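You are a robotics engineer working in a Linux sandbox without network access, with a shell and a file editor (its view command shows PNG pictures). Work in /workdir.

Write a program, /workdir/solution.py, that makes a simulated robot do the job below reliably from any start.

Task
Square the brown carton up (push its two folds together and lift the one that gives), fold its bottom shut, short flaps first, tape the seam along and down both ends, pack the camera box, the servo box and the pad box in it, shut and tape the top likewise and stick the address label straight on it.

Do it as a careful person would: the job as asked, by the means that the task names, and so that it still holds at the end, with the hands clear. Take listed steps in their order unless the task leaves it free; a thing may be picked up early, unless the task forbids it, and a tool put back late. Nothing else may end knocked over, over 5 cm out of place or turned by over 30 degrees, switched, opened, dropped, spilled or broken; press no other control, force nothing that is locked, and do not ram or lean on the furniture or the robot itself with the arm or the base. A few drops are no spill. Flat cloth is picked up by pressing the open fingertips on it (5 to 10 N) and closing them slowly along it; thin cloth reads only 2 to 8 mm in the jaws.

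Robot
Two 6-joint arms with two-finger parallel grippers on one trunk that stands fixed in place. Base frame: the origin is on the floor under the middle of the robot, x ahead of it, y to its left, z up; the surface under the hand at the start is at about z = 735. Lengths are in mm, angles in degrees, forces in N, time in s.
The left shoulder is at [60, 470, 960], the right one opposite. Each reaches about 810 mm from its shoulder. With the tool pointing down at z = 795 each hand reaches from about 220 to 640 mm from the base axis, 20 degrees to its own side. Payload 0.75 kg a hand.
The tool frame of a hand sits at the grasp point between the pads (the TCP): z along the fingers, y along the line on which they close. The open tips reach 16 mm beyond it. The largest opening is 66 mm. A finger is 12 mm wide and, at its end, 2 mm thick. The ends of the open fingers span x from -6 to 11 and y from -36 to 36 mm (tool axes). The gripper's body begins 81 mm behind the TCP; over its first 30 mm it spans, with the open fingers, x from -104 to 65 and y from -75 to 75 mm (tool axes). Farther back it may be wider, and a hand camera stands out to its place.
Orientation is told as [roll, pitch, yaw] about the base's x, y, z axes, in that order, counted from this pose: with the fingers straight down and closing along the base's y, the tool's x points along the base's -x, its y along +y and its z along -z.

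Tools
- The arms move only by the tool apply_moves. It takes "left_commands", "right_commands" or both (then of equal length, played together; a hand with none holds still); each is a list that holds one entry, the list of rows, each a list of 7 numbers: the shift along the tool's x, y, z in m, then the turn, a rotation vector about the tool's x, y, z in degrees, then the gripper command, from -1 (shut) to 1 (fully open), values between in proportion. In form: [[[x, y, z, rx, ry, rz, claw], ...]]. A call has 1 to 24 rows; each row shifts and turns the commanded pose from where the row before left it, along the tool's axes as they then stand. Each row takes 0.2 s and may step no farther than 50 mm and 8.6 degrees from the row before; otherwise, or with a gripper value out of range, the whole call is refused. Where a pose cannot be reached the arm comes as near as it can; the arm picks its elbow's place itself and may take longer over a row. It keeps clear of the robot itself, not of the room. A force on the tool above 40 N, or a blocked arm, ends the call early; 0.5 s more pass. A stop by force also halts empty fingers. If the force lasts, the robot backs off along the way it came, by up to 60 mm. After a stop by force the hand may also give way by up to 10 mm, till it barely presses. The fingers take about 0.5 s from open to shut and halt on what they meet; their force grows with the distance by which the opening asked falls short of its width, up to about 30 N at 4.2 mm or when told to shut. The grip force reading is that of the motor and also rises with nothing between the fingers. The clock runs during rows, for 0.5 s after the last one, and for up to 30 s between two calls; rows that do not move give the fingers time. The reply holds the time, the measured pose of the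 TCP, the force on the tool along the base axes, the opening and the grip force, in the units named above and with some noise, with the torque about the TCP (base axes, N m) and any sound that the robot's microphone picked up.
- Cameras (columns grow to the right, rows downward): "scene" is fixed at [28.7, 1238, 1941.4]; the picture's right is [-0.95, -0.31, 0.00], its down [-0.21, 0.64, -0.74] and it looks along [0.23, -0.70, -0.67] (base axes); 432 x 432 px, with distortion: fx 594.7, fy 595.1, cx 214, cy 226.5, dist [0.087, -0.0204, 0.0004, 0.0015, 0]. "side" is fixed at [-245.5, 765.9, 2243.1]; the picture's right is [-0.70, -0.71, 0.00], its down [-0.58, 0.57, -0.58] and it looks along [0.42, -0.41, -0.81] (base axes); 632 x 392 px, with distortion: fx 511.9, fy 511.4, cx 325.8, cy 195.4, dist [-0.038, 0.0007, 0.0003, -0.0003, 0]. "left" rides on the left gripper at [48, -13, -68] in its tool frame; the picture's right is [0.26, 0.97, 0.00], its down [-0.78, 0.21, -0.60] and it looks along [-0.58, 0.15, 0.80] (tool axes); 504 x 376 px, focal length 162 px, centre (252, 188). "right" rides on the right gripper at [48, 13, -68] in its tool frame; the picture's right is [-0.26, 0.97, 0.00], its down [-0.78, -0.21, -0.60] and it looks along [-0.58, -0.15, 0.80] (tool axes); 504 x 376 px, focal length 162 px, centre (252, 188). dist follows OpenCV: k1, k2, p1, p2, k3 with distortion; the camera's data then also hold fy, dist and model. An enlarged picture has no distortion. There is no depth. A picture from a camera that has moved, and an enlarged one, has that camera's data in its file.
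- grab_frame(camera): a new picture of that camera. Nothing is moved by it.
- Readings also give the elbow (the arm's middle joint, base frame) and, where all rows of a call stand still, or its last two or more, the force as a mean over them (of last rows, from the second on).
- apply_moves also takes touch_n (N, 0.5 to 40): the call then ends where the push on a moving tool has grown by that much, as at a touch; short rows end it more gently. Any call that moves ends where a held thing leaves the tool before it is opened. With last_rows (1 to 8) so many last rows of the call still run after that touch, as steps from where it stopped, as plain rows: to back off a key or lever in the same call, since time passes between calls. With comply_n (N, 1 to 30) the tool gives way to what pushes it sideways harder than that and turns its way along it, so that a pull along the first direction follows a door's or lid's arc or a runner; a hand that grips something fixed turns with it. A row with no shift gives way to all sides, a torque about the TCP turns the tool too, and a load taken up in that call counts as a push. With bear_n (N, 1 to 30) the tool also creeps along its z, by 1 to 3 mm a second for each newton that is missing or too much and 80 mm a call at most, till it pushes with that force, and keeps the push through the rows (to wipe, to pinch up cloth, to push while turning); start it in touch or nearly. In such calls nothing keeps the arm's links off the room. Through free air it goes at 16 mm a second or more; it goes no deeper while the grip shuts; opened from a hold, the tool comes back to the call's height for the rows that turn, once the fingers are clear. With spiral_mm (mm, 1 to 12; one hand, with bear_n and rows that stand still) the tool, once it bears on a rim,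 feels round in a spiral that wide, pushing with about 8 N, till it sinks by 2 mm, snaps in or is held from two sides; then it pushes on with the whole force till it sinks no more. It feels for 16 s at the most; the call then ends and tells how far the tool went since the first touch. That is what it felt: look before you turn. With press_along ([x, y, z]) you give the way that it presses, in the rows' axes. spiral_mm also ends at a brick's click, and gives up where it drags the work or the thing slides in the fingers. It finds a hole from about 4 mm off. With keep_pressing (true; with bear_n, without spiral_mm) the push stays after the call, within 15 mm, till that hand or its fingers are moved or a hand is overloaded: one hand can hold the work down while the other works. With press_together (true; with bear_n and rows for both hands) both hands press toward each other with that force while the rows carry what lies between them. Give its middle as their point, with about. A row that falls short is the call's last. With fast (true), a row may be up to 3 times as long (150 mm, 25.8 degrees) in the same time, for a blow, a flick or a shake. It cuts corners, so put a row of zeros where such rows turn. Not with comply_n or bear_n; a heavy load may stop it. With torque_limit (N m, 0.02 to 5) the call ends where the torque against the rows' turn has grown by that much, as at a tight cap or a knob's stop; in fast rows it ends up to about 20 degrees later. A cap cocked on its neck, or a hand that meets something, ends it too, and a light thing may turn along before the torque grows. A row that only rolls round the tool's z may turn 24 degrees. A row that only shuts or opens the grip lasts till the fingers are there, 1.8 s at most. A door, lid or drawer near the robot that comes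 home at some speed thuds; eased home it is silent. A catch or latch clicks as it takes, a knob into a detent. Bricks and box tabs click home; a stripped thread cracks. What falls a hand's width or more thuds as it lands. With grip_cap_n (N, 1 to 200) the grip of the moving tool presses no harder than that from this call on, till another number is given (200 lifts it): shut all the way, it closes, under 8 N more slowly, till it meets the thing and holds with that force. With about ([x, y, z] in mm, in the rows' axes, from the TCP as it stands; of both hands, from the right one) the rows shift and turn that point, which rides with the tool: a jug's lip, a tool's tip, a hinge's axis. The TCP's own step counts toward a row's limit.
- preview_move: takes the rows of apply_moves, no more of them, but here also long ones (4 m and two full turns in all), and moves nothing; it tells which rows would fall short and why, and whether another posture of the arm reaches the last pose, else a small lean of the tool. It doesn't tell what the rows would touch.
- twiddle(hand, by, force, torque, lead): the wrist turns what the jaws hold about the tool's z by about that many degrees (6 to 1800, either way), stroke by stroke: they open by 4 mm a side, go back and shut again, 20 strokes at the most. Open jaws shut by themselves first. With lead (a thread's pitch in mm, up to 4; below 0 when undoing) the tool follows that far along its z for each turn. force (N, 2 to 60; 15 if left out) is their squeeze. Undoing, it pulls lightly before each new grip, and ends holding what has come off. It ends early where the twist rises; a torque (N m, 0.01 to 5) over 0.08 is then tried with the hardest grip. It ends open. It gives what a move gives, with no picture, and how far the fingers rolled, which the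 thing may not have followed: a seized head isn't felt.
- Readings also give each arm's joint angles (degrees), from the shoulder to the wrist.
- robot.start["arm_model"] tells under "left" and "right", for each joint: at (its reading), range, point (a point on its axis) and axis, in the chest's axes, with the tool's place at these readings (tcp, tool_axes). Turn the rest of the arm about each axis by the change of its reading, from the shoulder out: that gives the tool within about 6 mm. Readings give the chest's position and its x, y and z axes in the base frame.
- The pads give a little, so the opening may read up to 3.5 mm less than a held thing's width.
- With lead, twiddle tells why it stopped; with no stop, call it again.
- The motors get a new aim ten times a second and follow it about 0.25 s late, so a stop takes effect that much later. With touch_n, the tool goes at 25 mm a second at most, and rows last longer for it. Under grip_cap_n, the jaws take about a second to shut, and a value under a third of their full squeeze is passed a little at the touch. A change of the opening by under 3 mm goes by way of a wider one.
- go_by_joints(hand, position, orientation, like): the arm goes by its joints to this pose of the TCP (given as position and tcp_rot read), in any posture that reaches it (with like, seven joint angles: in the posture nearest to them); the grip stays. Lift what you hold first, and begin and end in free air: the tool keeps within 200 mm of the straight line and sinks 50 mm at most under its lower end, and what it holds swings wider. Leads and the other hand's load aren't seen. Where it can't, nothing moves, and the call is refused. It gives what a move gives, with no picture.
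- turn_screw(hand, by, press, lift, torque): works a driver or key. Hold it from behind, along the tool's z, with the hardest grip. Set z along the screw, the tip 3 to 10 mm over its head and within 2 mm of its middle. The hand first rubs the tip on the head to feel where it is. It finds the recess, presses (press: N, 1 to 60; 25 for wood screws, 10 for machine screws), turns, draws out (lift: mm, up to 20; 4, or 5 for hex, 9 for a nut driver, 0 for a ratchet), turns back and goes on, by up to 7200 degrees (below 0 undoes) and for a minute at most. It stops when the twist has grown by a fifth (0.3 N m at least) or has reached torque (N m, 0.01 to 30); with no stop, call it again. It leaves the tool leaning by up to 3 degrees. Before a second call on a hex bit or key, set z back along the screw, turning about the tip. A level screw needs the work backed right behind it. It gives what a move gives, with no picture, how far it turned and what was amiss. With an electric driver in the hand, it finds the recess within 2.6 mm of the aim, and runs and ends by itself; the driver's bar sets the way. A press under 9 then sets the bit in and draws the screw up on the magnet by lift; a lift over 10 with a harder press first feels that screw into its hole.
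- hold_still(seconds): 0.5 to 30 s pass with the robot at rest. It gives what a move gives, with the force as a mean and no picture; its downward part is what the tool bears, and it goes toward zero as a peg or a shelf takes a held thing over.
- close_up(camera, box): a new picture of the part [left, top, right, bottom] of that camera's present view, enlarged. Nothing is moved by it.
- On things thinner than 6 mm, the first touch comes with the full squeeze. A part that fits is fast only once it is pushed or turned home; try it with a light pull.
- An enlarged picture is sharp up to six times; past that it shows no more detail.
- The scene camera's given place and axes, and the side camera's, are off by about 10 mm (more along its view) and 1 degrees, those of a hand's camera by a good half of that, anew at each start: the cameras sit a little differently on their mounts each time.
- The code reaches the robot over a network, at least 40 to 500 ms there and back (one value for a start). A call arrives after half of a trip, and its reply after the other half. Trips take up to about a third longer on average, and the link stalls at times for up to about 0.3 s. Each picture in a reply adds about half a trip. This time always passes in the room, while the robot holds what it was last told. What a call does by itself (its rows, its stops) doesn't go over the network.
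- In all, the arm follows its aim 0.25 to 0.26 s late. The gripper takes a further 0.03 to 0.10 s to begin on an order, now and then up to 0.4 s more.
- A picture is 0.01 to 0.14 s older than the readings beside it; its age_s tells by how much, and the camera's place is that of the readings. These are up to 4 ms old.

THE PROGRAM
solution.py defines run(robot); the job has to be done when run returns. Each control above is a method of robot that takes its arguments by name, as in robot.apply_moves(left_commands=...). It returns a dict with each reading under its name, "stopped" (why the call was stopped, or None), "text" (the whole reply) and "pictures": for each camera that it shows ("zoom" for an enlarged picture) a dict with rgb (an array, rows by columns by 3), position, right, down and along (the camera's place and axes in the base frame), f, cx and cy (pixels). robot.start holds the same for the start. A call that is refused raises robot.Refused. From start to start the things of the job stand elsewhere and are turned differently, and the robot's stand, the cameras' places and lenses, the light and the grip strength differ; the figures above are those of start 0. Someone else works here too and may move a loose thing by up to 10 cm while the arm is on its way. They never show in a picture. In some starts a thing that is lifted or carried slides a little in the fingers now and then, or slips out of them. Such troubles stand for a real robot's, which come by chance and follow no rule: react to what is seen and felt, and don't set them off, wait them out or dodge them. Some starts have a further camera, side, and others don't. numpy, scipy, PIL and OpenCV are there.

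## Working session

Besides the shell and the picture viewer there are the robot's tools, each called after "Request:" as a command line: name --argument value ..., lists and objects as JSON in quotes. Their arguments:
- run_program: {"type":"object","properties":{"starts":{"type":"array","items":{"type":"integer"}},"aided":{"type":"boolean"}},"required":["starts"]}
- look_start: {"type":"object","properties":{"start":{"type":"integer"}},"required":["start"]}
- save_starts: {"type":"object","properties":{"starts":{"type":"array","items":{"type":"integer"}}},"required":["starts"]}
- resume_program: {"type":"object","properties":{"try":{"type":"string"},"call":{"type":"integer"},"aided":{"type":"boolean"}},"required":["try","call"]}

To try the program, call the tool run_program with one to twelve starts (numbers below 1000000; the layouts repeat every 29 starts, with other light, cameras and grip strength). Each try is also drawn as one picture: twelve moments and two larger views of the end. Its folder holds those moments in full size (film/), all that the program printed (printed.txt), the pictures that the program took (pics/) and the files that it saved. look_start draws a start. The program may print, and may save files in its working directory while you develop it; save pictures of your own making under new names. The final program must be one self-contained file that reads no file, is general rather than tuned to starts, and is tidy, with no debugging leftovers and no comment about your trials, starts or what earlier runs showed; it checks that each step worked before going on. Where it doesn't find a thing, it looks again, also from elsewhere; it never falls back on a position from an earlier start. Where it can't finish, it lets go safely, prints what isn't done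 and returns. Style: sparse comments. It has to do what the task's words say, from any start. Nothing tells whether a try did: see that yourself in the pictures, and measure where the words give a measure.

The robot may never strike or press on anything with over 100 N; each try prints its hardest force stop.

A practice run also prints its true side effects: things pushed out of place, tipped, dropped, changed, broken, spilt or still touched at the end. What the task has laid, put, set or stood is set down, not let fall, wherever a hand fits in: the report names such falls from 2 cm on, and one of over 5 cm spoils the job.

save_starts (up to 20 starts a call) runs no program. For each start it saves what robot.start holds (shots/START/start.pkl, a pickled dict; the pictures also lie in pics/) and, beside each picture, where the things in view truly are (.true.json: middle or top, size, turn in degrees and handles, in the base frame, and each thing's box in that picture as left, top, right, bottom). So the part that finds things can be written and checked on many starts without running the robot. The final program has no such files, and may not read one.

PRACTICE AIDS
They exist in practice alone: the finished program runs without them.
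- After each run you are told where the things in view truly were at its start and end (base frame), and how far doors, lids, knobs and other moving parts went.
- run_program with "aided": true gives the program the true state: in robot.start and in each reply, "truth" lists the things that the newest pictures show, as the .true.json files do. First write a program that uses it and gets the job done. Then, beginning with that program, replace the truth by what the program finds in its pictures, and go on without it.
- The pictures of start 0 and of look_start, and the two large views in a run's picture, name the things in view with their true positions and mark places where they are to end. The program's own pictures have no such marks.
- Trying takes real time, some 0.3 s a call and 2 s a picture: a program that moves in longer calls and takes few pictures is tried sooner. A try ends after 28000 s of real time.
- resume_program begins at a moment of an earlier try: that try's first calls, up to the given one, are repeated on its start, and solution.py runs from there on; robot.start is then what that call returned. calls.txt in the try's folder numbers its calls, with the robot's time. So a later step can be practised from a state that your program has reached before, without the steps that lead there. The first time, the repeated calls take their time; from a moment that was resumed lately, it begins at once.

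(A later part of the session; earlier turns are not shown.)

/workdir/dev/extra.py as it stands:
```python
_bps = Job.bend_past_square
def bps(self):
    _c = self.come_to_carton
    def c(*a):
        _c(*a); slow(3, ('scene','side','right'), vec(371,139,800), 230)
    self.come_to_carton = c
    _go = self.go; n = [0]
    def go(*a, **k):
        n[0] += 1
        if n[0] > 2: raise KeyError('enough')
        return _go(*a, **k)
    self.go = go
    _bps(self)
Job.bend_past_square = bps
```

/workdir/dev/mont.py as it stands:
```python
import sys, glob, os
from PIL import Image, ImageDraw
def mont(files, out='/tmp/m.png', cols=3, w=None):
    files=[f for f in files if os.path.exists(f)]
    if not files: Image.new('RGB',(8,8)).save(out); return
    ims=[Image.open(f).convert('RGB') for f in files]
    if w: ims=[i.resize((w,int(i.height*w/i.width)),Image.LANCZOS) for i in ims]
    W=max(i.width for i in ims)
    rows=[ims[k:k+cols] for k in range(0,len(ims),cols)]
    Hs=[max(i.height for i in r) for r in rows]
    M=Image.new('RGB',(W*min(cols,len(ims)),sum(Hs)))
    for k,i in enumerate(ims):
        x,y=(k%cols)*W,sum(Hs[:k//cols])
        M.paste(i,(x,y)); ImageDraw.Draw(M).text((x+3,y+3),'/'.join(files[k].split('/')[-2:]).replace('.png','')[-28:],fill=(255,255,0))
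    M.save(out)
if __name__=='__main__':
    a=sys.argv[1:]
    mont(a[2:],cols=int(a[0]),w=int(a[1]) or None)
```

View /tmp/m.png

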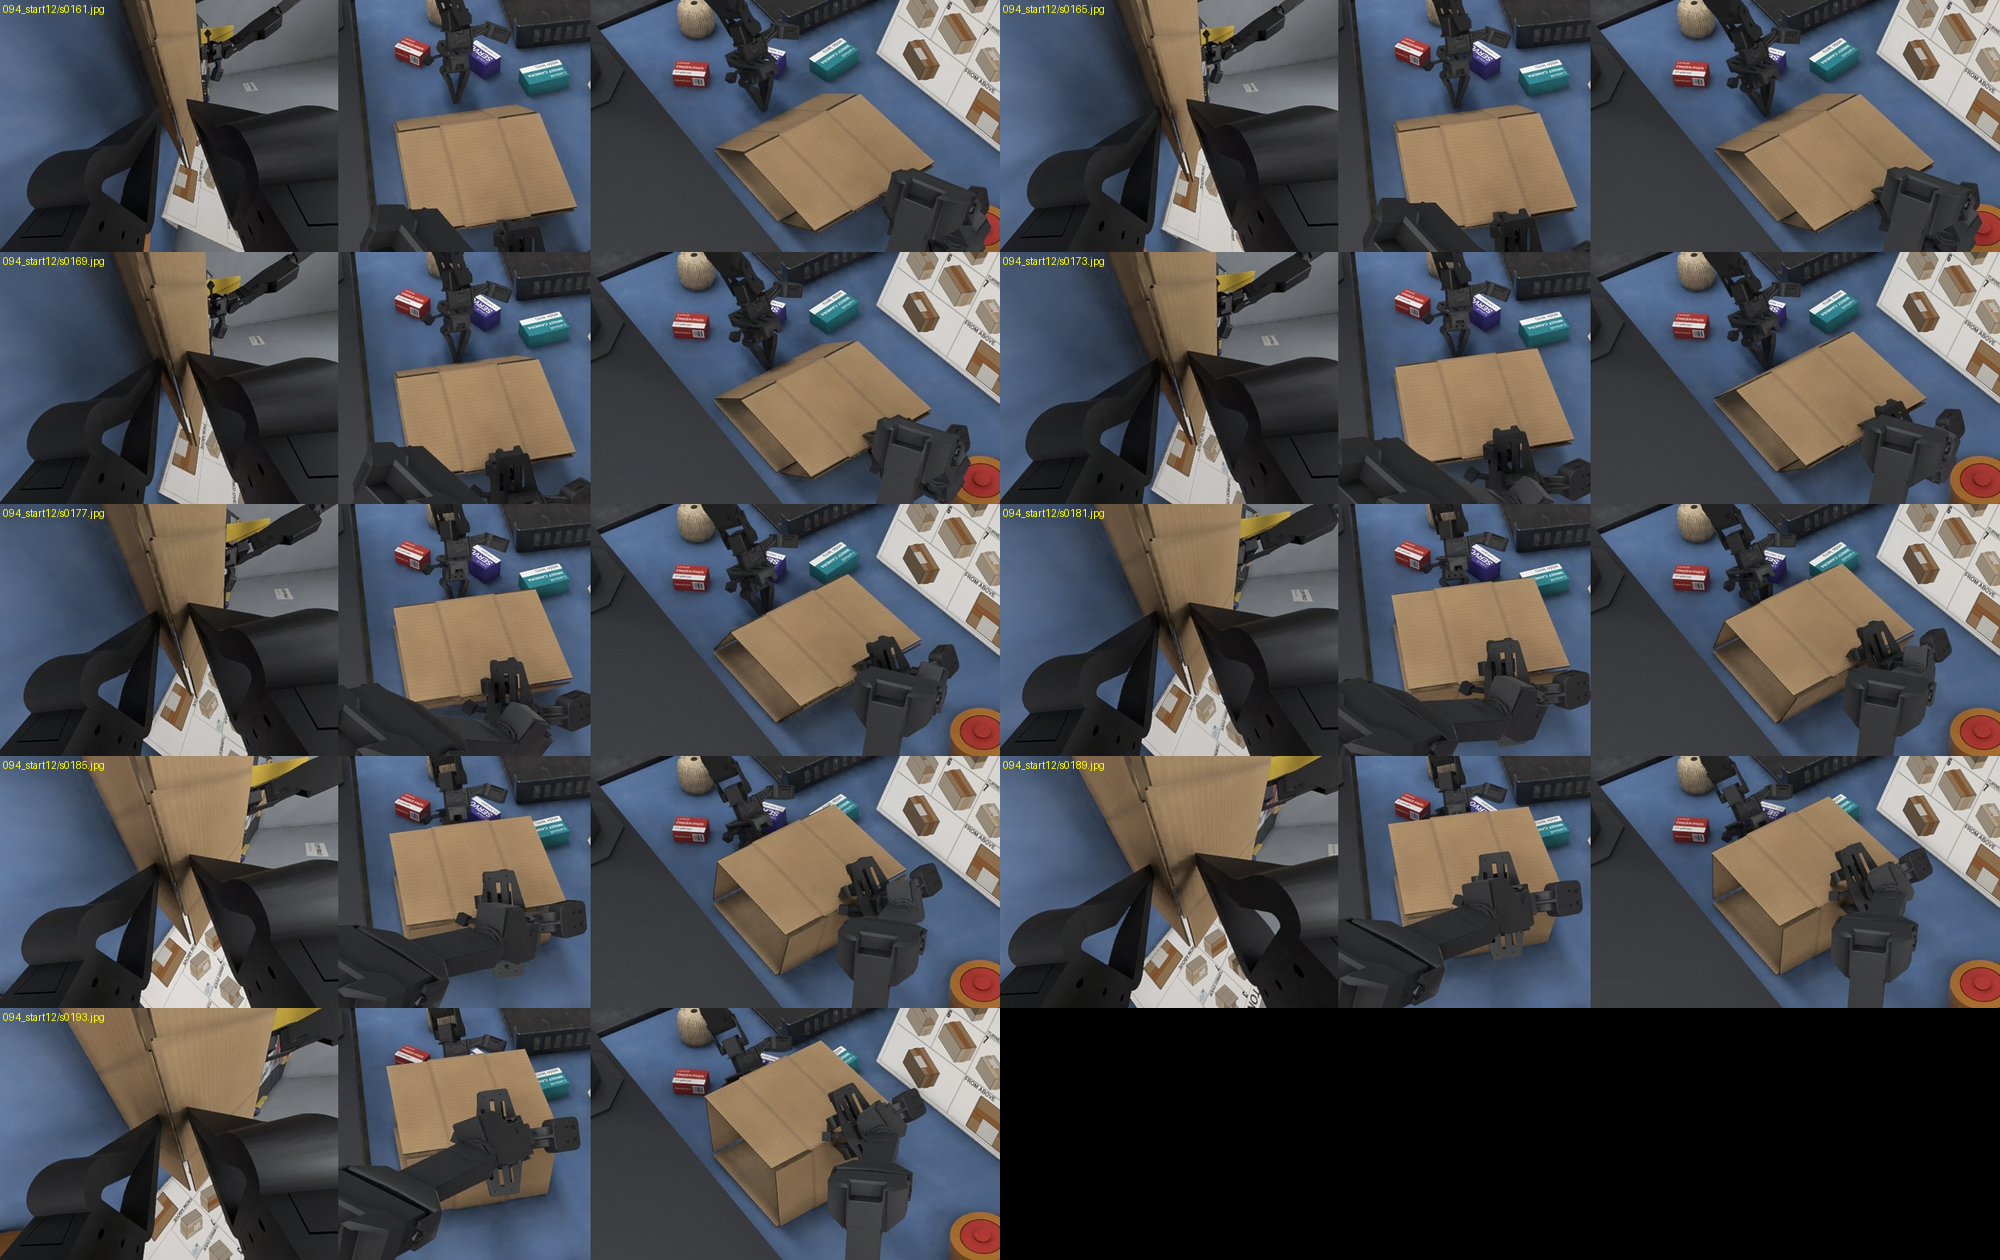

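```bash
cd /workdir && rm dev/extra.py; W=230 dev/L 093_start9 0 0 | tail -3; W=230 dev/L 093_start9 14 16 a | grep -v "^     fit" | head -90; ls runs/093_start9/v06*
```

```text
   find servo box (486 517 111.3) TRUE [471.0, 516.0, 755.0] -68.0 tilt 0
   find pad box (702 330 161.9) TRUE [687.0, 331.0, 751.0] 162.0 tilt 0
   plan (410 13 -36.9) (499 -189 0.0) edge 340.0
## 093_start9/log.txt
===== 14 pack the pad box, call 522, 673s, cpu 21
   locate (403 17 -32.5) [-49.2  -0.3 -47.6  -0.6] TRUE (395 18 -32) z787 bB=90 bT=-49 fB=90 fT=-50 lW=89 rB=90
   find pad box (648 498 199.4) TRUE [632.0, 495.0, 751.0] -160.0 tilt 0
   plan_box pad box (611 515 199.4)
  . 530 675s a  l [ 330  320 1040] e[0.3 0.2 1. ] r0.4 F[3 0 0] o25.9   
  . 531 678s g  l [654 495 844] e[ 0.3  1.5 -0.2] r0.3 F[-5  0  0] o25.9   
   find pad box (645 495 199.4) TRUE [632.0, 495.0, 751.0] -160.0 tilt 0
  . 535 679s a  l [654 495 792] e[ 1.2  3.5 -1.1] r0.4 F[1 0 1] o25.9   
  . 536 680s a  l [654 495 783] e[ 0.1  3.6 -0.9] r0.4 F[0 0 8] o25.9   
  . 537 682s a  l [617 512 783] e[-0.6 -0.2 -1.1] r0.2 F[7 0 0] o25.9   
  . 538 684s a  l [617 512 854] e[0.1 2.2 0. ] r0.5 F[ 1 -1 -2] o25.9   
  . 539 685s a  l [617 512 854] e[0.7 2.4 1.9] r0.5 F[ 2 -1 -2] o66.1   
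   find pad box (608 508 199.9) TRUE [595.0, 507.0, 751.0] -160.0 tilt 0
   plan_box pad box (608 508 199.9)
  . 543 687s a  l [617 512 854] e[0.9 2.1 2.9] r0.5 F[ 1  0 -2] o59.8   
  . 544 688s g  l [608 508 833] e[ 0.2 -0.5 -1.2] r0.4 F[1 0 2] o59.8   
   find pad box (608 508 199.7) TRUE [595.0, 507.0, 751.0] -160.0 tilt 0
  . 548 690s a  l [608 508 793] e[-1.  -0.4 -1.2] r0.1 F[1 0 1] o59.8   
  . 549 691s a  l [608 508 768] e[-1.4 -0.8 -1.4] r0.3 F[-2 -1  2] o59.8   
  . 550 692s a  l [608 508 768] e[-1.2 -0.8 -1.6] r0.3 F[-4 -1  4] o41.0   
  . 551 698s a  l [418  64 953] e[-2.1  0.1 -0.7] r0.4 F[-5  6 -3] o41.0   
  . 552 698s a  l [394  23 949] e[-1.3 -0.1 -1.7] r0.4 F[-5  8 -3] o41.0   
  . 553 701s a  l [406  45 837] e[-0.3 -0.1 -1.6] r0.2 F[ 1 -1  1] o41.0   
   in_hand pad box sag 170.3 [ 2.3  0.  19.3] force 33.3 [[0.93], [0.94], [0.93], [0.93], [0.69], [0.48]]
  . 555 702s a  l [400  67 824] e[ 1.5 -0.1 -0.2] r0.3 F[ 6 -7 -2] o41.0   
  . 556 704s a  l [400  67 778] e[-0.5  3.5 -3.1] r0.5 F[-1  1  2] o41.0   
  . 557 705s a  l [400  67 778] e[-0.4  3.8 -4.3] r0.6 F[-1  2  1] o47.0   
  . 558 708s a  l [394  22 952] e[-1.2 -0.6 -1. ] r0.5 F[-6  7 -2] o66.2   
   packed shares pad box {'camera box': 0.064, 'servo box': 0.034, 'pad box': 0.059}
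  . 560 710s g  l [ 406  203 1013] e[0.9 1.  1.8] r0.4 F[ 6 -3  1] o66.2   
  . 561 711s g  l [ 330  320 1040] e[0.3 0.1 1.1] r0.2 F[4 0 1] o66.2   
===== 15 fold the short top flaps, call 561, 711s, cpu 22
  . 562 713s a  l [ 330  320 1040] e[0.3 0.2 1. ] r0.6 F[4 0 1] o0.0   
  . 563 715s g  l [313 241 964] e[0.5 0.2 0.6] r0.3 F[-4  2 -1] o0.0   
  . 564 717s g  l [265  98 944] e[0.2 0.2 0.4] r0.1 F[-2  4  0] o0.0   
  . 565 718s a  r [ 330 -320 1040] e[-3.9 -0.3  2.9] r0.7 F[1 1 0] o0.0   
  . 566 721s g  r [531 -79 944] e[-1.2 -0.1 -1.4] r0.4 F[-7 -5 -1] o0.0   
   come_to (403 17 -32.5) [401.9  18.3 -32.5] [0.33, 0.73, 0.23, 0.78]
  . 571 724s a  l [296  79 841] e[ 0.1  0.4 -0.7] r0.2 F[-2  5  0] o0.0 r [522 -71 904] e[-1.   0.1 -1.2] r0.3 F[-6 -5 -1] o0.0   
  . 572 727s a  r [468 -33 850] e[ 20.8 -13.8  14.1] r2.9 F[  2 -11   9] o0.0   
  . 573 729s a  l [276  92 909] e[-1.1  0.   0.7] r0.3 F[ 0  0 -2] o0.0 r [522 -72 919] e[ 1.7 -0.4 -1.1] r0.3 F[-7 -5 -1] o0.0   
  . 574 731s a  l [276  92 904] e[-0.8 -0.6 -0.7] r0.2 F[ 1 -1  2] o0.0 r [502 -57 841] e[ 0.3  0.6 -2.9] r0.3 F[-2 -2  0] o0.0   
  . 575 734s a  l [331  57 850] e[ 3.4 -3.2  9.9] r1.5 F[ 1 -4 10] o0.0   
  . 576 736s a  l [276  92 919] e[ 0.6 -1.2  1.2] r0.2 F[ 2 -4 -1] o0.0 r [522 -72 909] e[-0.4  0.5  2.8] r0.3 F[ 0  0 -2] o0.0   
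  . 577 739s a  l [331  57 850] e[2.5 0.4 2.8] r0.4 F[-1 -1  5] o0.0 r [468 -33 850] e[ 8.7 -3.8  7. ] r1.5 F[-2 -9  4] o0.0   
  . 578 741s a  l [313  68 808] e[ 3.  -0.3  2.3] r0.5 F[ 3 -1  4] o0.0 r [486 -45 808] e[-0.3  7.8 24.3] r2.1 F[ 1  3 15] o0.0   
  . 580 752s a  l [320  64 945] e[-1.7  0.1  0.5] r0.1 F[ 0  0 -2] o0.0 r [478 -42 945] e[ 0.8 -1.   3.5] r0.4 F[ 0  0 -2] o0.0   
  . 581 753s g  l [347 223 983] e[-0.3  0.4  0.6] r0.2 F[ 4 -2  0] o0.0   
  . 582 755s g  l [ 330  320 1040] e[-0.6  0.   0.6] r0.2 F[ 4 -1  0] o0.0   
  . 583 757s a  l [ 330  320 1040] e[-1.2  0.   1.6] r0.3 F[4 0 0] o66.1   
  . 584 759s g  r [ 330 -320 1040] e[ 0.3 -0.4  0.7] r0.2 F[ 4 -1  1] o0.0   
  . 585 761s a  r [ 330 -320 1040] e[-0.1 -0.4  0.5] r0.7 F[2 1 0] o66.0   
   locate (378 31 -36.1) [-48.1  11.1 -47.1  85.6] TRUE (371 31 -36) z787 bB=90 bT=-49 fB=90 fT=-50 lB=90 lT=11 lW=89 rB=90 rT=82
   TROUBLE a short flap still stands ['fold_short_flaps:1619']
  . 590 763s a  l [ 329  339 1101] e[ 0.4 -0.6 -1. ] r0.3 F[ 0 -2 -3] o66.1   
  . 591 764s g  l [ 330  320 1040] e[ 0.3 -0.   1.6] r0.2 F[0 0 1] o66.1   
  . 592 766s a  r [ 329 -339 1101] e[ 0.1 -0.5  1.3] r0.3 F[ 1  0 -1] o66.0   
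  . 593 767s g  r [ 330 -320 1040] e[0.3 0.2 0.9] r0.1 F[1 0 2] o66.0   
   locate (377 31 -36.1) [-48.4  10.7 -47.4  85.8] TRUE (371 31 -36) z787 bB=90 bT=-49 fT=-50 lT=11 rB=90 rT=82
  . 598 770s a  l [ 330  320 1040] e[-0.3 -0.4 -0.4] r0.2 F[0 0 1] o44.1   
  . 599 771s g  l [429 204 923] e[-0.4  0.1  0.1] r0.4 F[1 0 3] o44.1   
   come_to (377 31 -36.1) [378.   32.2 -36.4] [0.65, 0.59, 0.22, 0.76]
  . 604 773s a  l [399 162 876] e[ 0.2  1.  -0.5] r0.4 F[ 1 -1  2] o44.1   
  . 605 775s a  l [399 162 876] e[-0.   0.8 -0.9] r0.3 F[2 1 5] o2.3   
  . 606 777s a  l [434 145 877] e[-0.9  1.1 -1.9] r0.2 F[-5  2  2] o2.3   
  . 607 779s a  l [434 145 877] e[-0.2 -0.1 -0.9] r0.3 F[-3  2  1] o40.2   
  . 608 780s a  l [464 185 923] e[-1.5  0.8 -0.2] r0.3 F[-1  0 -3] o40.2   
  . 609 781s g  l [ 330  320 1040] e[-0.4 -0.4  1.2] r0.3 F[4 0 1] o40.2   
  . 610 783s a  l [ 330  320 1040] e[-1.6  0.3  0.7] r0.3 F[ 3 -1  0] o65.9   
   locate (410 15 -37.0) [-49.1  10.8 -45.7  84.3] TRUE (403 16 -36) z787 bB=90 bT=-47 fB=90 fT=-50 lB=90 lT=11 lW=89 rB=90 rT=82
  . 615 785s a  l [ 330  320 1040] e[-1.9  0.4  0.5] r0.4 F[3 0 0] o0.0   
  . 616 787s g  l [319 244 965] e[0.4 0.3 0.4] r0.1 F[-4  2  0] o0.0   
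  . 617 788s g  l [280 107 944] e[0.6 0.3 0.2] r0.2 F[-2  3  0] o0.0   
  . 618 790s a  r [ 330 -320 1040] e[-0.6  1.3 -2. ] r0.3 F[-1 -1  1] o0.0   
  . 619 793s g  r [531 -90 944] e[-1.   0.2 -1.1] r0.5 F[-6 -5  0] o0.0   
   come_to (410 15 -37.0) [410.1  15.1 -36.9] [0.31, 0.73, 0.26, 0.78]
  . 624 796s a  l [308  85 841] e[0.2 0.4 0.1] r0.5 F[-3  4  0] o0.0 r [523 -82 904] e[ 0.5 -0.3 -0.3] r0.2 F[0 0 0] o0.0   
  . 625 799s a  r [472 -40 850] e[ 20.1 -15.4  12. ] r2.9 F[  7 -10  11] o0.0   
  . 626 801s a  l [289 100 909] e[-1.5 -0.8  0.6] r0.2 F[ 0  0 -2] o0.0 r [522 -82 919] e[ 3.9 -0.2  0.5] r0.3 F[-7 -5 -1] o0.0   
  . 627 803s a  l [289 100 904] e[-1.3 -2.1  0.2] r0.1 F[0 0 2] o0.0 r [504 -66 841] e[0.1 1.1 2.8] r0.4 F[-4 -3  0] o0.0   
  . 628 806s a  l [342  60 850] e[1.1 0.1 0.7] r0.2 F[ 0 -1  3] o0.0   
  . 629 808s a  l [289 100 919] e[ 1.3 -1.   0.8] r0.2 F[ 2 -4  0] o0.0 r [522 -82 909] e[0.9 0.5 3.6] r0.4 F[ 0  1 -2] o0.0   
  . 630 811s a  l [342  60 850] e[2.3 0.9 0.3] r0.3 F[ 1 -1  3] o0.0 r [472 -40 850] e[ 3.8 -3.4  3.2] r0.7 F[ 0 -4  3] o0.0   
  . 631 813s a  l [325  73 808] e[ 2.3 -1.2  2.3] r0.5 F[ 1 -1  3] o0.0 r [488 -53 808] e[-1.  10.1 21.8] r2.7 F[-10  -6  16] o0.0   
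  . 633 824s a  l [331  68 945] e[-0.9 -1.4  1.6] r0.2 F[ 0  0 -4] o0.0 r [481 -49 945] e[ 1.3 -1.1  4.2] r0.3 F[ 0  0 -2] o0.0   
  . 634 825s g  l [352 226 984] e[-0.3  0.6  0.8] r0.4 F[ 4 -2 -1] o0.0   
  . 635 827s g  l [ 330  320 1040] e[-1.  -0.2  1.1] r0.2 F[4 0 0] o0.0   
  . 636 829s a  l [ 330  320 1040] e[-1.9 -0.2  1.8] r0.5 F[2 0 0] o66.1   
  . 637 831s g  r [ 330 -320 1040] e[ 0.4 -0.2  0.9] r0.5 F[4 0 0] o0.0   
runs/093_start9/v0603_come.jpg
runs/093_start9/v0614_carton.jpg
runs/093_start9/v0623_come.jpg
runs/093_start9/v0642_carton.jpg
runs/093_start9/v0650_carton.jpg
runs/093_start9/v0656_come.jpg
runs/093_start9/v0667_carton.jpg
runs/093_start9/v0676_come.jpg
runs/093_start9/v0695_carton.jpg
```

```bash
cd /workdir && W=230 dev/L 093_start5 8 8 a | grep -v "^     fit" | cut -c1-170 | head -150
```

```text
## 093_start5/log.txt
===== 8 tape the bottom, call 297, 402s, cpu 15
   locate (383 -19 -39.0) [49.8 86.2 51.4 88. ] TRUE (386 -23 -39) z861 bB=51 fB=50 lB=88 lW=89 rB=88
  . 302 407s a  r [ 330 -320 1040] e[-1.6 -0.6  0.8] r0.4 F[3 1 0] o39.9   
  . 303 409s g  r [ 373 -311  942] e[ 0.6 -0.1  0.7] r0.3 F[-3 -2  0] o39.9   
  . 304 411s g  r [ 422 -277  854] e[1.1 0.6 0.8] r0.4 F[-2 -1  1] o39.9   
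   find tape gun (455 -256 6.6) TRUE [458.0, -257.0, 764.0] 7.0 tilt 0
  . 308 413s a  r [ 422 -277  794] e[-2.8 -1.8  0.6] r0.5 F[1 1 2] o39.9   
  . 309 414s a  r [ 422 -277  764] e[-3.  -0.7 -2.4] r0.6 F[-3 -2  2] o39.9   
  . 310 416s a  r [ 422 -277  764] e[-2.9  0.1 -2.9] r0.6 F[-4 -2  3] o22.1   
  . 311 418s a  r [ 422 -277  944] e[0.3 2.8 2.2] r0.5 F[ 1  1 -6] o22.1   
  . 312 423s a  r [ 548 -246 1158] e[ 2.8 -3.7 -1.9] r0.8 F[-3 -2 -5] o22.1   
  . 313 426s a  r [ 541 -147 1160] e[ 1.4  1.1 -2. ] r0.6 F[-5 -2 -6] o22.1   
   in_hand tape gun sag 49.4 [ 39.8 -16.5  28.8] force 22.2 [[0.36], [0.36], [0.37], [0.67], [0.91], [0.89]]
   in_hand tape gun sag 49.4 [ 39.8 -16.5  28.8] force 22.2 [[0.91], [0.81], [0.91], [0.38], [0.12], [0.05]]
  . 316 428s a  r [ 523 -254 1293] e[ 0.9 -2.6  1.6] r0.4 F[ 5  1 -3] o22.0   
   in_hand tape gun sag 32.6 [ 40.6 -16.5  11.4] force 21.7 [[0.67], [0.14], [0.69], [0.06], [0.09], [0.06]]
  . 319 432s a  r [ 512 -259 1318] e[ 0.2 -3.5  0.9] r0.5 F[ 6  3 -3] o21.6   
   in_hand tape gun sag 16.1 [ 42.4 -16.5   4.3] force 22.5 [[0.67], [0.64], [0.69], [0.16], [0.1], [0.04]]
  . 322 436s a  r [ 497 -266 1341] e[ 0.4 -3.5  0.5] r0.5 F[ 5  1 -3] o21.9   
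   in_hand tape gun sag 8.1 [ 43.1 -16.5  -0.2] force 22.5 [[0.6], [0.66], [0.64], [0.27], [0.05], [0.09]]
  . 325 440s a  r [ 479 -275 1361] e[-0.6 -3.6  1.1] r0.6 F[ 3  1 -4] o22.0   
   in_hand tape gun sag 0.4 [ 40.5 -16.5  -3. ] force 22.1 [[0.64], [0.64], [0.71], [0.2], [0.24], [0.14]]
  . 328 445s a  r [ 541 -147 1160] e[1.9 1.1 0.5] r0.6 F[-4 -3 -6] o22.0   
   in_hand tape gun sag -7.1 [ 42.  -16.5 -10.8] force 22.4 [[0.6], [0.62], [0.69], [0.25], [0.15], [0.14]]
  . 330 447s g  l [ 345   13 1021] e[0.1 0.2 0.1] r0.2 F[-2  4 -1] o66.1   
  . 331 449s a  l [345  13 941] e[-0.8 -2.5  9.4] r1.0 F[0 1 8] o66.0   
  . 332 451s a  l [345  13 930] e[-1.1 -3.2  0.8] r0.4 F[-3  2 33] o65.2   
  . 333 453s a  r [ 593 -182 1007] e[ 0.5  0.9 -1.6] r0.7 F[-5 -1 -3] o22.0   
   in_hand tape gun sag 1.9 [ 38.7 -16.5  -4. ] force 22.1 [[0.89], [0.89], [0.92], [0.83], [0.29], [0.21]]
  . 335 455s a  r [ 584 -175 1003] e[ 0.6 -1.1  1.7] r0.7 F[ 0  0 -7] o22.0   
  . 336 456s a  r [ 576 -169 1003] e[ 1.2 -1.4  0.8] r0.5 F[ 6  1 -7] o22.0   
  . 337 460s a  r [ 576 -169 1046] e[-3.   4.   1.5] r1.1 F[ 3 -2 -7] o24.0   
  . 338 462s a  r [ 578 -170 1003] e[ 1.5 -0.2 -3.4] r0.7 F[-1  1 -2] o22.1   
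  . 339 466s a  r [ 573 -166 1046] e[-2.6  4.2  0.9] r1.2 F[ 5 -1 -7] o24.6   
  . 340 468s a  r [ 578 -170 1003] e[-0.3 -2.5 -3.9] r0.9 F[ 0  0 -2] o22.0   
  . 341 472s a  r [ 570 -164 1046] e[-2.2  4.8 -0.2] r1.0 F[ 2 -2 -8] o24.9   
   TROUBLE the tape does not take ['tape:1832', 'tape_far_end:1781', 'lay_on_wall:1769']
  . 342 474s a  l [338  21 997] e[-1.  -2.   0.3] r0.3 F[ 0  0 -2] o65.9   
  . 343 476s g  l [ 330  320 1040] e[-0.5 -0.4  0.5] r0.3 F[4 0 0] o65.9   
  . 344 478s a  r [ 541 -147 1160] e[ 1.3 -0.7 -2.6] r0.8 F[-4 -2 -4] o21.7   
  . 345 484s a  r [ 489 -279  993] e[-1.2  0.2 -0. ] r0.6 F[-4 -2 -6] o21.7   
  . 346 486s a  r [ 422 -277  944] e[-1.5  1.5 -0.8] r0.2 F[-4 -3 -5] o21.7   
   in_hand tape gun sag 54.9 [ 47.2 -16.5  34.1] force 22.5 [[0.5], [0.55], [0.58], [0.78], [0.81], [0.9]]
  . 348 488s a  r [ 497 -269  919] e[-0.4  0.  -2.7] r0.5 F[ 1  1 -2] o21.7   
  . 349 493s a  r [ 417 -278  771] e[-1.3  1.9  2.2] r0.3 F[0 0 0] o21.7   
  . 350 494s a  r [ 414 -278  751] e[0.9 1.9 8.8] r0.6 F[-2 -2 18] o21.7   
  . 351 495s a  r [ 414 -278  753] e[0.6 1.9 7.1] r0.6 F[5 4 2] o21.7   
  . 352 497s a  r [ 414 -278  753] e[-0.4  1.2  6.4] r0.4 F[ 2  2 -1] o39.7   
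  . 353 499s a  r [ 414 -278  884] e[-0.4  3.4  2.7] r0.5 F[ 0  1 -2] o39.7   
  . 354 500s g  r [ 366 -310  955] e[-0.3 -0.1 -0.1] r0.3 F[ 4  2 -2] o39.7   
  . 355 502s g  r [ 330 -320 1040] e[-0.5 -0.1  0.4] r0.1 F[4 0 0] o39.7   
  . 356 504s a  r [ 330 -320 1040] e[-0.6 -0.4  0.5] r0.1 F[1 0 0] o65.8   
   locate (354 9 -37.9) [52.9 85.  52.4 88. ] TRUE (356 5 -38) z861 bB=53 fB=53 lB=88 lW=89 rB=88
   locate (354 9 -38.0) [52.6 83.7 52.2 88. ] TRUE (356 5 -38) z861 bB=53 fB=53 lB=88 lW=89 rB=88
  . 365 509s a  r [ 330 -320 1040] e[-0.9 -0.6  0.2] r0.2 F[-1  0 -1] o39.9   
  . 366 511s g  r [ 373 -311  942] e[0.6 0.6 0.4] r0.3 F[-3 -1  0] o39.9   
  . 367 512s g  r [ 422 -277  854] e[0.8 0.5 0.5] r0.1 F[-4 -3  1] o39.9   
   find tape gun (465 -253 6.8) TRUE [468.0, -254.0, 764.0] 7.0 tilt 0
  . 371 514s g  r [ 432 -274  854] e[ 0.  -0.7 -0. ] r0.2 F[-4 -2  0] o39.9   
   find tape gun (465 -254 6.7) TRUE [468.0, -254.0, 764.0] 7.0 tilt 0
  . 375 516s a  r [ 432 -274  794] e[-1.9 -1.7 -0. ] r0.2 F[1 0 2] o39.9   
  . 376 518s a  r [ 432 -274  764] e[-1.3 -1.3 -0.5] r0.5 F[ 0 -1  1] o39.9   
  . 377 519s a  r [ 432 -274  764] e[-1.1 -0.9 -1.3] r0.3 F[-1  0 11] o21.7   
  . 378 521s a  r [ 432 -274  944] e[-1.4  0.5  2.4] r0.8 F[ 0  0 -6] o21.7   
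  . 379 527s a  r [ 542 -238 1155] e[-1.6 -0.3 -2.7] r0.8 F[-3 -3 -5] o21.8   
  . 380 529s a  r [ 513 -116 1160] e[ 2.8 -0.3 -1.2] r0.4 F[-5 -3 -5] o21.8   
   in_hand tape gun sag 52.2 [ 36.2 -16.5  30.9] force 22.1 [[0.19], [0.47], [0.52], [0.66], [0.69], [0.9]]
   in_hand tape gun sag 50.8 [ 36.5 -16.5  32. ] force 22.1 [[0.9], [0.67], [0.88], [0.38], [0.12], [0.08]]
  . 383 532s a  r [ 523 -254 1293] e[ 3.6 -1.3  1.6] r0.2 F[ 6  3 -3] o21.7   
   in_hand tape gun sag 24.9 [ 40.2 -16.5  12.7] force 21.7 [[0.78], [0.12], [0.73], [0.09], [0.08], [0.06]]
  . 386 536s a  r [ 512 -259 1318] e[ 2.2 -3.1  1.3] r0.6 F[ 5  1 -2] o21.7   
   in_hand tape gun sag 15.2 [ 39.2 -16.5   4.4] force 22.0 [[0.63], [0.51], [0.63], [0.15], [0.06], [0.08]]
  . 389 540s a  r [ 497 -266 1341] e[ 1.2 -2.8  1.5] r0.5 F[ 5  3 -2] o21.8   
   in_hand tape gun sag 7.3 [ 40.9 -16.5   0.4] force 22.3 [[0.59], [0.59], [0.66], [0.14], [0.07], [0.09]]
  . 392 544s a  r [ 513 -116 1160] e[-1.8  3.8 -0.4] r0.5 F[-4 -3 -5] o22.0   
   in_hand tape gun sag 2.6 [ 43.8 -16.5  -4. ] force 21.6 [[0.78], [0.78], [0.82], [0.73], [0.2], [0.16]]
  . 394 547s g  l [ 315   40 1021] e[0.8 0.2 0.2] r0.3 F[-3  4 -1] o65.9   
  . 395 549s a  l [315  40 941] e[ 0.2 -3.   7. ] r1.1 F[0 0 8] o65.9   
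  . 396 551s a  l [315  40 930] e[-0.3 -3.5  0.8] r0.2 F[-1  0 29] o65.0   
  . 397 553s a  r [ 567 -150 1008] e[ 1.9  0.1 -1.1] r0.5 F[-4 -2 -4] o22.1   
   in_hand tape gun sag 9.4 [ 42.4 -16.5   0.4] force 21.6 [[0.88], [0.88], [0.86], [0.86], [0.24], [0.14]]
  . 399 554s a  r [ 559 -143 1006] e[ 1.7 -0.3  2.9] r0.4 F[ 0  0 -6] o22.1   
  . 400 555s a  r [ 551 -137 1006] e[ 1.8 -1.2  1.4] r0.3 F[ 6  2 -6] o22.1   
  . 401 559s a  r [ 551 -137 1049] e[-0.6  2.3  0.1] r1.4 F[ 2 -2 -8] o23.6 HEARD rip  
  . 402 560s a  r [ 552 -138 1049] e[ 1.  -0.3  2.5] r0.2 F[ 2  0 -6] o22.0   
  . 403 564s a  r [ 466  -71 1115] e[ 0.  -0.5  0.3] r0.4 F[ 4  4 -5] o22.0   
   in_hand tape gun sag 2.6 [ 46.4 -16.5  -4.8] force 22.4 [[0.7], [0.66], [0.8], [0.44], [0.29], [0.14]]
  . 405 566s a  r [ 466  -71 1113] e[-1.1  1.2 -0.9] r0.4 F[ 0  0 -2] o22.0   
  . 406 570s a  r [ 414  -30 1114] e[ 2.3 -2.5  0.5] r0.5 F[3 3 1] o22.0   
   TROUBLE the tape does not run unbroken along the seam ['tape:1833', 'tape_seam:1790', 'lay_on_seam:1774']
  . 407 572s a  l [307  48 997] e[-1.6 -1.3  1.2] r0.4 F[ 1  0 -3] o65.5   
  . 408 574s g  l [ 330  320 1040] e[-0.1  0.3 -0.1] r0.4 F[ 4 -1  1] o65.5   
  . 409 576s a  r [ 513 -116 1160] e[ 1.3 -0.3 -1.1] r0.5 F[-4 -2 -4] o22.0 HEARD snap  
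  . 410 582s a  r [ 489 -279  993] e[-0.9  1.1 -0.3] r0.5 F[-4 -2 -5] o22.0   
  . 411 584s a  r [ 422 -277  944] e[-0.6 -0.4 -0.1] r0.3 F[-4 -3 -5] o22.0   
   in_hand tape gun sag 52.8 [ 43.3 -16.5  35.3] force 22.3 [[0.57], [0.54], [0.64], [0.8], [0.96], [0.96]]
  . 413 586s a  r [ 496 -269  917] e[ 0.6 -1.3 -0.8] r0.4 F[ 0  1 -2] o22.0   
  . 414 592s a  r [ 417 -278  772] e[1.9 0.8 0.1] r0.3 F[0 1 0] o22.2   
  . 415 593s a  r [ 415 -278  756] e[3.  0.3 5.6] r0.6 F[-3 -2 19] o22.1   
  . 416 594s a  r [ 415 -278  758] e[2.8 0.3 3.9] r0.5 F[ 3  2 -1] o22.1   
  . 417 595s a  r [ 415 -278  758] e[ 0.7 -0.6  2.8] r0.2 F[ 2  2 -2] o39.9   
  . 418 597s a  r [ 415 -278  889] e[0.8 1.4 0.3] r0.3 F[-1  0 -3] o39.9   
  . 419 599s g  r [ 366 -310  958] e[-0.6 -0.4  0.4] r0.2 F[4 1 0] o39.9   
  . 420 600s g  r [ 330 -320 1040] e[-0.2 -0.1  0. ] r0.2 F[ 4  0 -1] o39.9   
  . 421 602s a  r [ 330 -320 1040] e[-0.8 -0.6  0.4] r0.7 F[4 0 0] o66.3   
   locate (352 11 -38.3) [53.4 84.2 53.1 88. ] TRUE (354 8 -38) z861 bB=53 fB=53 lB=88 lW=88 rB=88
   locate (352 11 -38.4) [53.5 83.7 53.  88. ] TRUE (354 8 -38) z861 bB=53 fB=53 lB=88 lW=88 rB=88
  . 430 607s a  r [ 330 -320 1040] e[-2.1 -0.4  0.5] r0.7 F[ 2  0 -1] o39.8   
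  . 431 608s g  r [ 373 -311  942] e[0.3 0.2 0.5] r0.1 F[-4 -2  0] o39.8   
  . 432 610s g  r [ 422 -277  854] e[ 0.4 -0.4  0.4] r0.1 F[-3 -2  1] o39.8   
   find tape gun (458 -256 7.1) TRUE [461.0, -256.0, 764.0] 7.0 tilt 0
  . 436 613s a  r [ 426 -277  794] e[-0.4 -0.5 -0. ] r0.8 F[1 0 3] o39.8   
  . 437 614s a  r [ 426 -277  764] e[-0.4  0.3 -0. ] r0.3 F[0 1 2] o39.8   
  . 438 616s a  r [ 426 -277  764] e[-0.3  0.3 -0.7] r0.2 F[1 1 8] o21.7   
  . 439 618s a  r [ 426 -277  944] e[0.2 0.6 1.4] r0.2 F[ 0  0 -7] o21.3   
  . 440 623s a  r [ 541 -238 1155] e[ 2.   1.  -4.8] r0.7 F[-4 -2 -4] o21.8   
  . 441 625s a  r [ 511 -114 1160] e[ 1.6  0.9 -3.4] r0.6 F[-5 -2 -5] o21.8   
   in_hand tape gun sag 53.8 [ 32.8 -16.5  33.7] force 21.7 [[0.46], [0.46], [0.55], [0.62], [0.7], [0.93]]
   in_hand tape gun sag 53.8 [ 32.8 -16.5  33.7] force 21.7 [[0.91], [0.75], [0.91], [0.48], [0.11], [0.12]]
  . 444 628s a  r [ 523 -254 1293] e[0.6 0.1 0.8] r0.2 F[ 4  2 -2] o21.5   
   in_hand tape gun sag 26.0 [ 38.6 -16.5  16.7] force 22.0 [[0.35], [0.08], [0.8], [0.08], [0.08], [0.09]]
  . 447 632s a  r [ 512 -259 1318] e[ 0.9 -1.4 -0.3] r0.8 F[ 5  2 -4] o21.9   
   in_hand tape gun sag 20.7 [ 40.2 -16.5  13.8] force 22.1 [[0.83], [0.82], [0.87], [0.16], [0.12], [0.09]]
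  . 450 636s a  r [ 497 -266 1341] e[ 0.1 -2.4  0.6] r0.7 F[ 4  2 -2] o21.9   
   in_hand tape gun sag 6.4 [ 39.1 -16.5   4.2] force 22.0 [[0.61], [0.17], [0.57], [0.11], [0.05], [0.06]]
  . 453 640s a  r [ 511 -114 1160] e[-1.1 -0.5 -1.6] r0.5 F[-5 -2 -6] o21.9   
   in_hand tape gun sag 7.7 [ 38.2 -16.5   2.4] force 22.3 [[0.78], [0.76], [0.77], [0.55], [0.2], [0.11]]
  . 455 643s g  l [ 314   43 1021] e[0.3 0.4 0.4] r0.3 F[-3  4 -1] o65.5   
  . 456 645s a  l [314  43 941] e[ 0.7 -2.7  7.6] r0.9 F[0 1 8] o65.4   
  . 457 647s a  l [314  43 930] e[-0.  -2.2  1. ] r0.3 F[ 0  0 26] o65.2   
  . 458 649s a  r [ 560 -150 1003] e[0.3 0.8 1.6] r0.2 F[-2  0 -3] o21.9   
   in_hand tape gun sag 7.7 [ 38.2 -16.5   2.4] force 22.2 [[0.91], [0.91], [0.93], [0.93], [0.2], [0.13]]
  . 460 650s a  r [ 552 -144 1003] e[-0.2  0.3  1.6] r0.3 F[ 5  2 -6] o21.9   
  . 461 652s a  r [ 545 -137 1003] e[ 1.2 -1.9  0.2] r0.2 F[ 5  2 -7] o21.9   
  . 462 655s a  r [ 545 -137 1046] e[-0.3  2.2 -0.3] r1.1 F[ 3 -2 -7] o23.5 HEARD rip  
  . 463 656s a  r [ 546 -139 1046] e[ 0.8 -0.   2.7] r0.6 F[ 2  0 -7] o21.9   
  . 464 661s a  r [ 462  -72 1111] e[-0.5  0.3 -1.3] r0.4 F[ 4  3 -5] o21.9   
   in_hand tape gun sag 7.5 [ 40.7 -16.5   0.7] force 22.1 [[0.76], [0.78], [0.8], [0.46], [0.19], [0.14]]
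  . 466 662s a  r [ 463  -70 1108] e[-0.4  0.  -0.4] r0.4 F[0 0 2] o21.9 HEARD snap, rip  
  . 467 666s a  r [ 411  -30 1108] e[ 0.2 -1.   1.1] r0.8 F[3 1 2] o21.9 HEARD rip, rip  
   TROUBLE the tape does not run unbroken along the seam ['tape:1833', 'tape_seam:1790', 'lay_on_seam:1774']
  . 468 668s a  l [306  52 997] e[-0.5  0.2 -0.4] r0.3 F[ 0  0 -3] o66.0   
  . 469 670s g  l [ 330  320 1040] e[-0.3 -0.3 -0.5] r0.4 F[4 0 0] o66.0   
  . 470 672s a  r [ 511 -114 1160] e[ 0.3 -0.1 -3.2] r0.6 F[-4 -3 -5] o21.9 HEARD snap  
  . 471 678s a  r [ 489 -279  993] e[-0.   1.1 -0.4] r0.4 F[-3 -2 -5] o22.0   
  . 472 680s a  r [ 422 -277  944] e[0.4 1.  0.2] r0.1 F[-4 -3 -5] o21.5   
   in_hand tape gun sag 55.1 [ 35.3 -16.5  36.4] force 21.9 [[0.49], [0.66], [0.58], [0.76], [0.94], [0.96]]
  . 474 682s a  r [ 510 -267  921] e[ 1.9  2.1 -3.9] r0.4 F[ 1  0 -2] o21.5   
  . 475 687s a  r [ 422 -277  777] e[-0.4  1.8  0.8] r0.3 F[2 1 0] o21.6   
```

```bash
cd /workdir && for f in runs/0[789]*/log.txt; do s=$(echo $f | sed 's/.*start//; s,/log.txt,,'); v=$(grep -o "in_hand tape gun.*force [0-9.]*" $f | sed 's/.*force //' | sort -n | awk '{a[NR]=$1} END{if(NR) print a[int((NR+1)/2)]}'); [ -n "$v" ] && echo "$s $v"; done | sort -n | uniq | tr '\n' ';'; echo; W=230 dev/L 093_start6 8 8 a | grep -v "^     fit" | cut -c1-150 | sed -n 8,60p
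```

```text
1 33.0;2 32.9;4 32.9;5 22.0;5 22.1;6 33.0;6 33.1;8 32.9;9 33.0;9 33.1;10 32.9;10 33.1;16 32.9;16 33.2;
  . 293 507s a  r [ 507 -226  794] e[-1.  -1.  -0.1] r0.3 F[1 0 1] o39.6   
  . 294 509s a  r [ 507 -226  764] e[-1.4 -2.1 -2.6] r0.8 F[-2 -1  1] o39.6   
  . 295 511s a  r [ 507 -226  764] e[-1.1 -2.3 -3.5] r0.7 F[-6 -1  3] o22.0   
  . 296 513s a  r [ 507 -226  944] e[ 0.6 -3.2  1.5] r0.6 F[ 1  0 -7] o21.9   
  . 297 519s a  r [ 559 -231 1164] e[ 1.  -0.8 -2.8] r0.3 F[-4 -3 -5] o21.9   
  . 298 521s a  r [ 558 -167 1160] e[ 0.9 -1.4 -3. ] r0.8 F[-6 -2 -5] o21.9   
   in_hand tape gun sag 3.1 [ 35.2 -16.5  -0. ] force 33.4 [[0.81], [0.85], [0.78], [0.79], [0.28], [0.25]]
   in_hand tape gun sag 3.1 [ 35.2 -16.5  -0. ] force 33.4 [[0.77], [0.81], [0.72], [0.75], [0.27], [0.11]]
  . 301 525s g  l [ 375    7 1021] e[-0.5 -0.3 -1.6] r0.1 F[-3  6 -2] o65.9   
  . 302 527s a  l [375   7 941] e[-0.3 -2.8  9.4] r1.2 F[ 1 -1  8] o66.0   
  . 303 530s a  l [375   7 930] e[-0.8 -4.2  2.4] r0.7 F[-4  4 34] o65.1   
  . 304 532s a  r [ 603 -206 1000] e[ 0.3 -1.9 -3.1] r0.5 F[-4 -1 -3] o21.9   
   in_hand tape gun sag 3.1 [ 35.2 -16.5  -0. ] force 33.0 [[0.94], [0.91], [0.93], [0.42], [0.32], [0.33]]
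  . 306 534s a  r [ 595 -199 1000] e[ 0.6 -0.8 -1.8] r0.3 F[ 5  1 -7] o21.9   
  . 307 535s a  r [ 588 -193 1000] e[ 2.1 -3.4 -0.2] r0.4 F[ 7  0 -7] o21.9   
  . 308 539s a  r [ 588 -193 1043] e[ 0.9 -2.  -2.3] r0.6 F[ 3 -4 -9] o23.2 HEARD rip, rip, rip  
  . 309 541s a  r [ 590 -194 1043] e[ 0.3 -0.2 -0.5] r0.5 F[ 0 -1 -7] o22.5   
  . 310 546s a  r [ 512 -121 1108] e[ 0.2 -0.2 -0.9] r0.6 F[ 6  4 -4] o21.7   
   in_hand tape gun sag 4.9 [ 38.8 -16.5   0.6] force 33.0 [[0.83], [0.79], [0.79], [0.8], [0.33], [0.18]]
  . 312 548s a  r [ 513 -121 1106] e[-0.5 -0.3  0.7] r0.4 F[ 1  0 -7] o21.7   
  . 313 552s a  r [ 465  -76 1107] e[ 0.3 -2.2  2.6] r0.8 F[4 3 3] o21.7 HEARD rip, rip, rip  
  . 314 555s a  l [364  17 971] e[-0.   0.3  1.9] r0.3 F[ 2 -2 -1] o66.0   
  . 315 558s a  l [484  73 991] e[-0.3  1.4 -2.7] r0.3 F[-6  4 -1] o0.0   
  . 316 561s a  r [ 425  -38 1107] e[ 1.3 -0.8  3. ] r1.0 F[-1 -5  4] o21.7 HEARD rip  
  . 317 564s a  r [ 382    3 1106] e[ 3.4 -0.1  3. ] r1.3 F[ 0 -5  7] o21.7 HEARD rip, rip  
  . 318 566s a  r [ 341   41 1105] e[ 3.4 -0.3  3. ] r1.5 F[-1 -4  8] o21.7 HEARD rip  
  . 319 570s a  l [465  -6 929] e[-1.1 -0.1  3.2] r0.5 F[-2  6 24] o0.0   
  . 320 572s a  r [ 302   78 1101] e[ 3.3 -0.3  2.1] r1.7 F[ 0 -5  8] o21.7 HEARD rip  
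  . 321 577s a  r [ 222  153 1025] e[-0.1  1.  -3.3] r0.1 F[ 0 -6 -3] o21.7   
   in_hand tape gun sag 3.5 [ 38.2 -16.5  -1.3] force 32.8 [[0.78], [0.76], [0.75], [0.29], [0.12], [0.1]]
  . 323 579s a  r [ 227  150 1025] e[1.6 0.4 0.9] r0.4 F[ 0  8 -6] o21.7   
  . 324 583s a  r [227 150 991] e[ 0.1  1.4 -1.7] r0.3 F[-5  5 -2] o23.0 HEARD rip, rip  
  . 325 585s a  r [222 155 991] e[ 1.1  0.3 -4.4] r0.5 F[ 0 -8 -3] o23.0   
  . 326 586s a  r [ 226  151 1008] e[ 1.  -0.3  0.4] r0.1 F[ 0  6 -6] o23.0   
  . 327 588s a  r [ 235  142 1025] e[ 1.4 -0.1 -0.8] r0.3 F[ 0  8 -7] o23.0   
  . 328 589s a  r [ 241  137 1035] e[ 1.7  0.5 -0.6] r0.3 F[ 1  7 -7] o23.0   
  . 329 591s a  r [ 243  134 1041] e[ 1.6  0.2 -1.1] r0.0 F[ 0  7 -6] o23.0   
  . 330 592s a  r [ 241  136 1044] e[ 2.2 -0.6 -2.1] r0.2 F[ 0  1 -8] o23.0 HEARD snap  
  . 331 594s a  l [506  39 991] e[-0.   0.2  6. ] r0.6 F[-2  1 -2] o0.0   
  . 332 597s g  l [ 330  320 1040] e[0.8 0.5 2. ] r0.5 F[4 0 0] o0.0   
  . 333 599s a  l [ 330  320 1040] e[0.3 0.4 1.4] r0.6 F[3 0 0] o66.0   
  . 334 605s a  r [ 524 -135 1160] e[ 1.3  0.  -3.8] r0.5 F[-5 -2 -4] o22.3   
  . 335 606s a  r [ 558 -167 1160] e[ 1.3 -0.7 -3.9] r0.7 F[-5 -1 -5] o22.2   
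  . 336 612s a  r [ 543 -242  991] e[ 0.4  0.2 -4. ] r0.3 F[-8 -3 -6] o21.9   
  . 337 614s a  r [ 506 -223  944] e[ 0.   0.2 -4.3] r0.4 F[-8 -3 -6] o21.9   
   in_hand tape gun sag 10.8 [ 40.2 -16.5   2.7] force 33.6 [[0.92], [0.92], [0.93], [0.92], [0.53], [0.22]]
  . 339 617s a  r [ 509 -224  804] e[-0.8  1.  -3.1] r0.8 F[ 1  0 -2] o21.9   
  . 340 620s a  r [ 504 -223  757] e[1.7 2.4 3.7] r0.6 F[ 0 -2  8] o22.0   
  . 341 621s a  r [ 504 -223  759] e[1.5 2.4 1.9] r0.5 F[8 4 2] o21.9   
  . 342 623s a  r [ 504 -223  759] e[0.6 2.1 1.7] r0.4 F[ 4  2 -2] o39.7   
  . 343 625s a  r [ 504 -223  890] e[ 0.4  1.3 -2.1] r0.4 F[ 0  0 -2] o39.7   
  . 344 627s g  r [ 479 -255  954] e[-0.8 -0.8 -0.1] r0.4 F[7 3 0] o39.7   
  . 345 629s g  r [ 465 -285 1042] e[-0.1 -0.2  0.2] r0.2 F[6 2 1] o39.7   
```

```bash
cd /workdir && ls runs/093_start5/v0[34]*; python3 dev/mont.py 4 480 runs/093_start5/v03{14,29,34}_inhand.jpg runs/093_start5/v0{393,398,404,459,465}_inhand.jpg
```

```text
runs/093_start5/v0301_carton.jpg
runs/093_start5/v0307_tape_gun.jpg
runs/093_start5/v0314_inhand.jpg
runs/093_start5/v0315_inhand.jpg
runs/093_start5/v0318_inhand.jpg
runs/093_start5/v0321_inhand.jpg
runs/093_start5/v0324_inhand.jpg
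runs/093_start5/v0327_inhand.jpg
runs/093_start5/v0329_inhand.jpg
runs/093_start5/v0334_inhand.jpg
runs/093_start5/v0347_inhand.jpg
runs/093_start5/v0360_carton.jpg
runs/093_start5/v0364_carton.jpg
runs/093_start5/v0370_tape_gun.jpg
runs/093_start5/v0374_tape_gun.jpg
runs/093_start5/v0381_inhand.jpg
runs/093_start5/v0382_inhand.jpg
runs/093_start5/v0385_inhand.jpg
runs/093_start5/v0388_inhand.jpg
runs/093_start5/v0391_inhand.jpg
runs/093_start5/v0393_inhand.jpg
runs/093_start5/v0398_inhand.jpg
runs/093_start5/v0404_inhand.jpg
runs/093_start5/v0412_inhand.jpg
runs/093_start5/v0425_carton.jpg
runs/093_start5/v0429_carton.jpg
runs/093_start5/v0435_tape_gun.jpg
runs/093_start5/v0442_inhand.jpg
runs/093_start5/v0443_inhand.jpg
runs/093_start5/v0446_inhand.jpg
runs/093_start5/v0449_inhand.jpg
runs/093_start5/v0452_inhand.jpg
runs/093_start5/v0454_inhand.jpg
runs/093_start5/v0459_inhand.jpg
runs/093_start5/v0465_inhand.jpg
runs/093_start5/v0473_inhand.jpg
```

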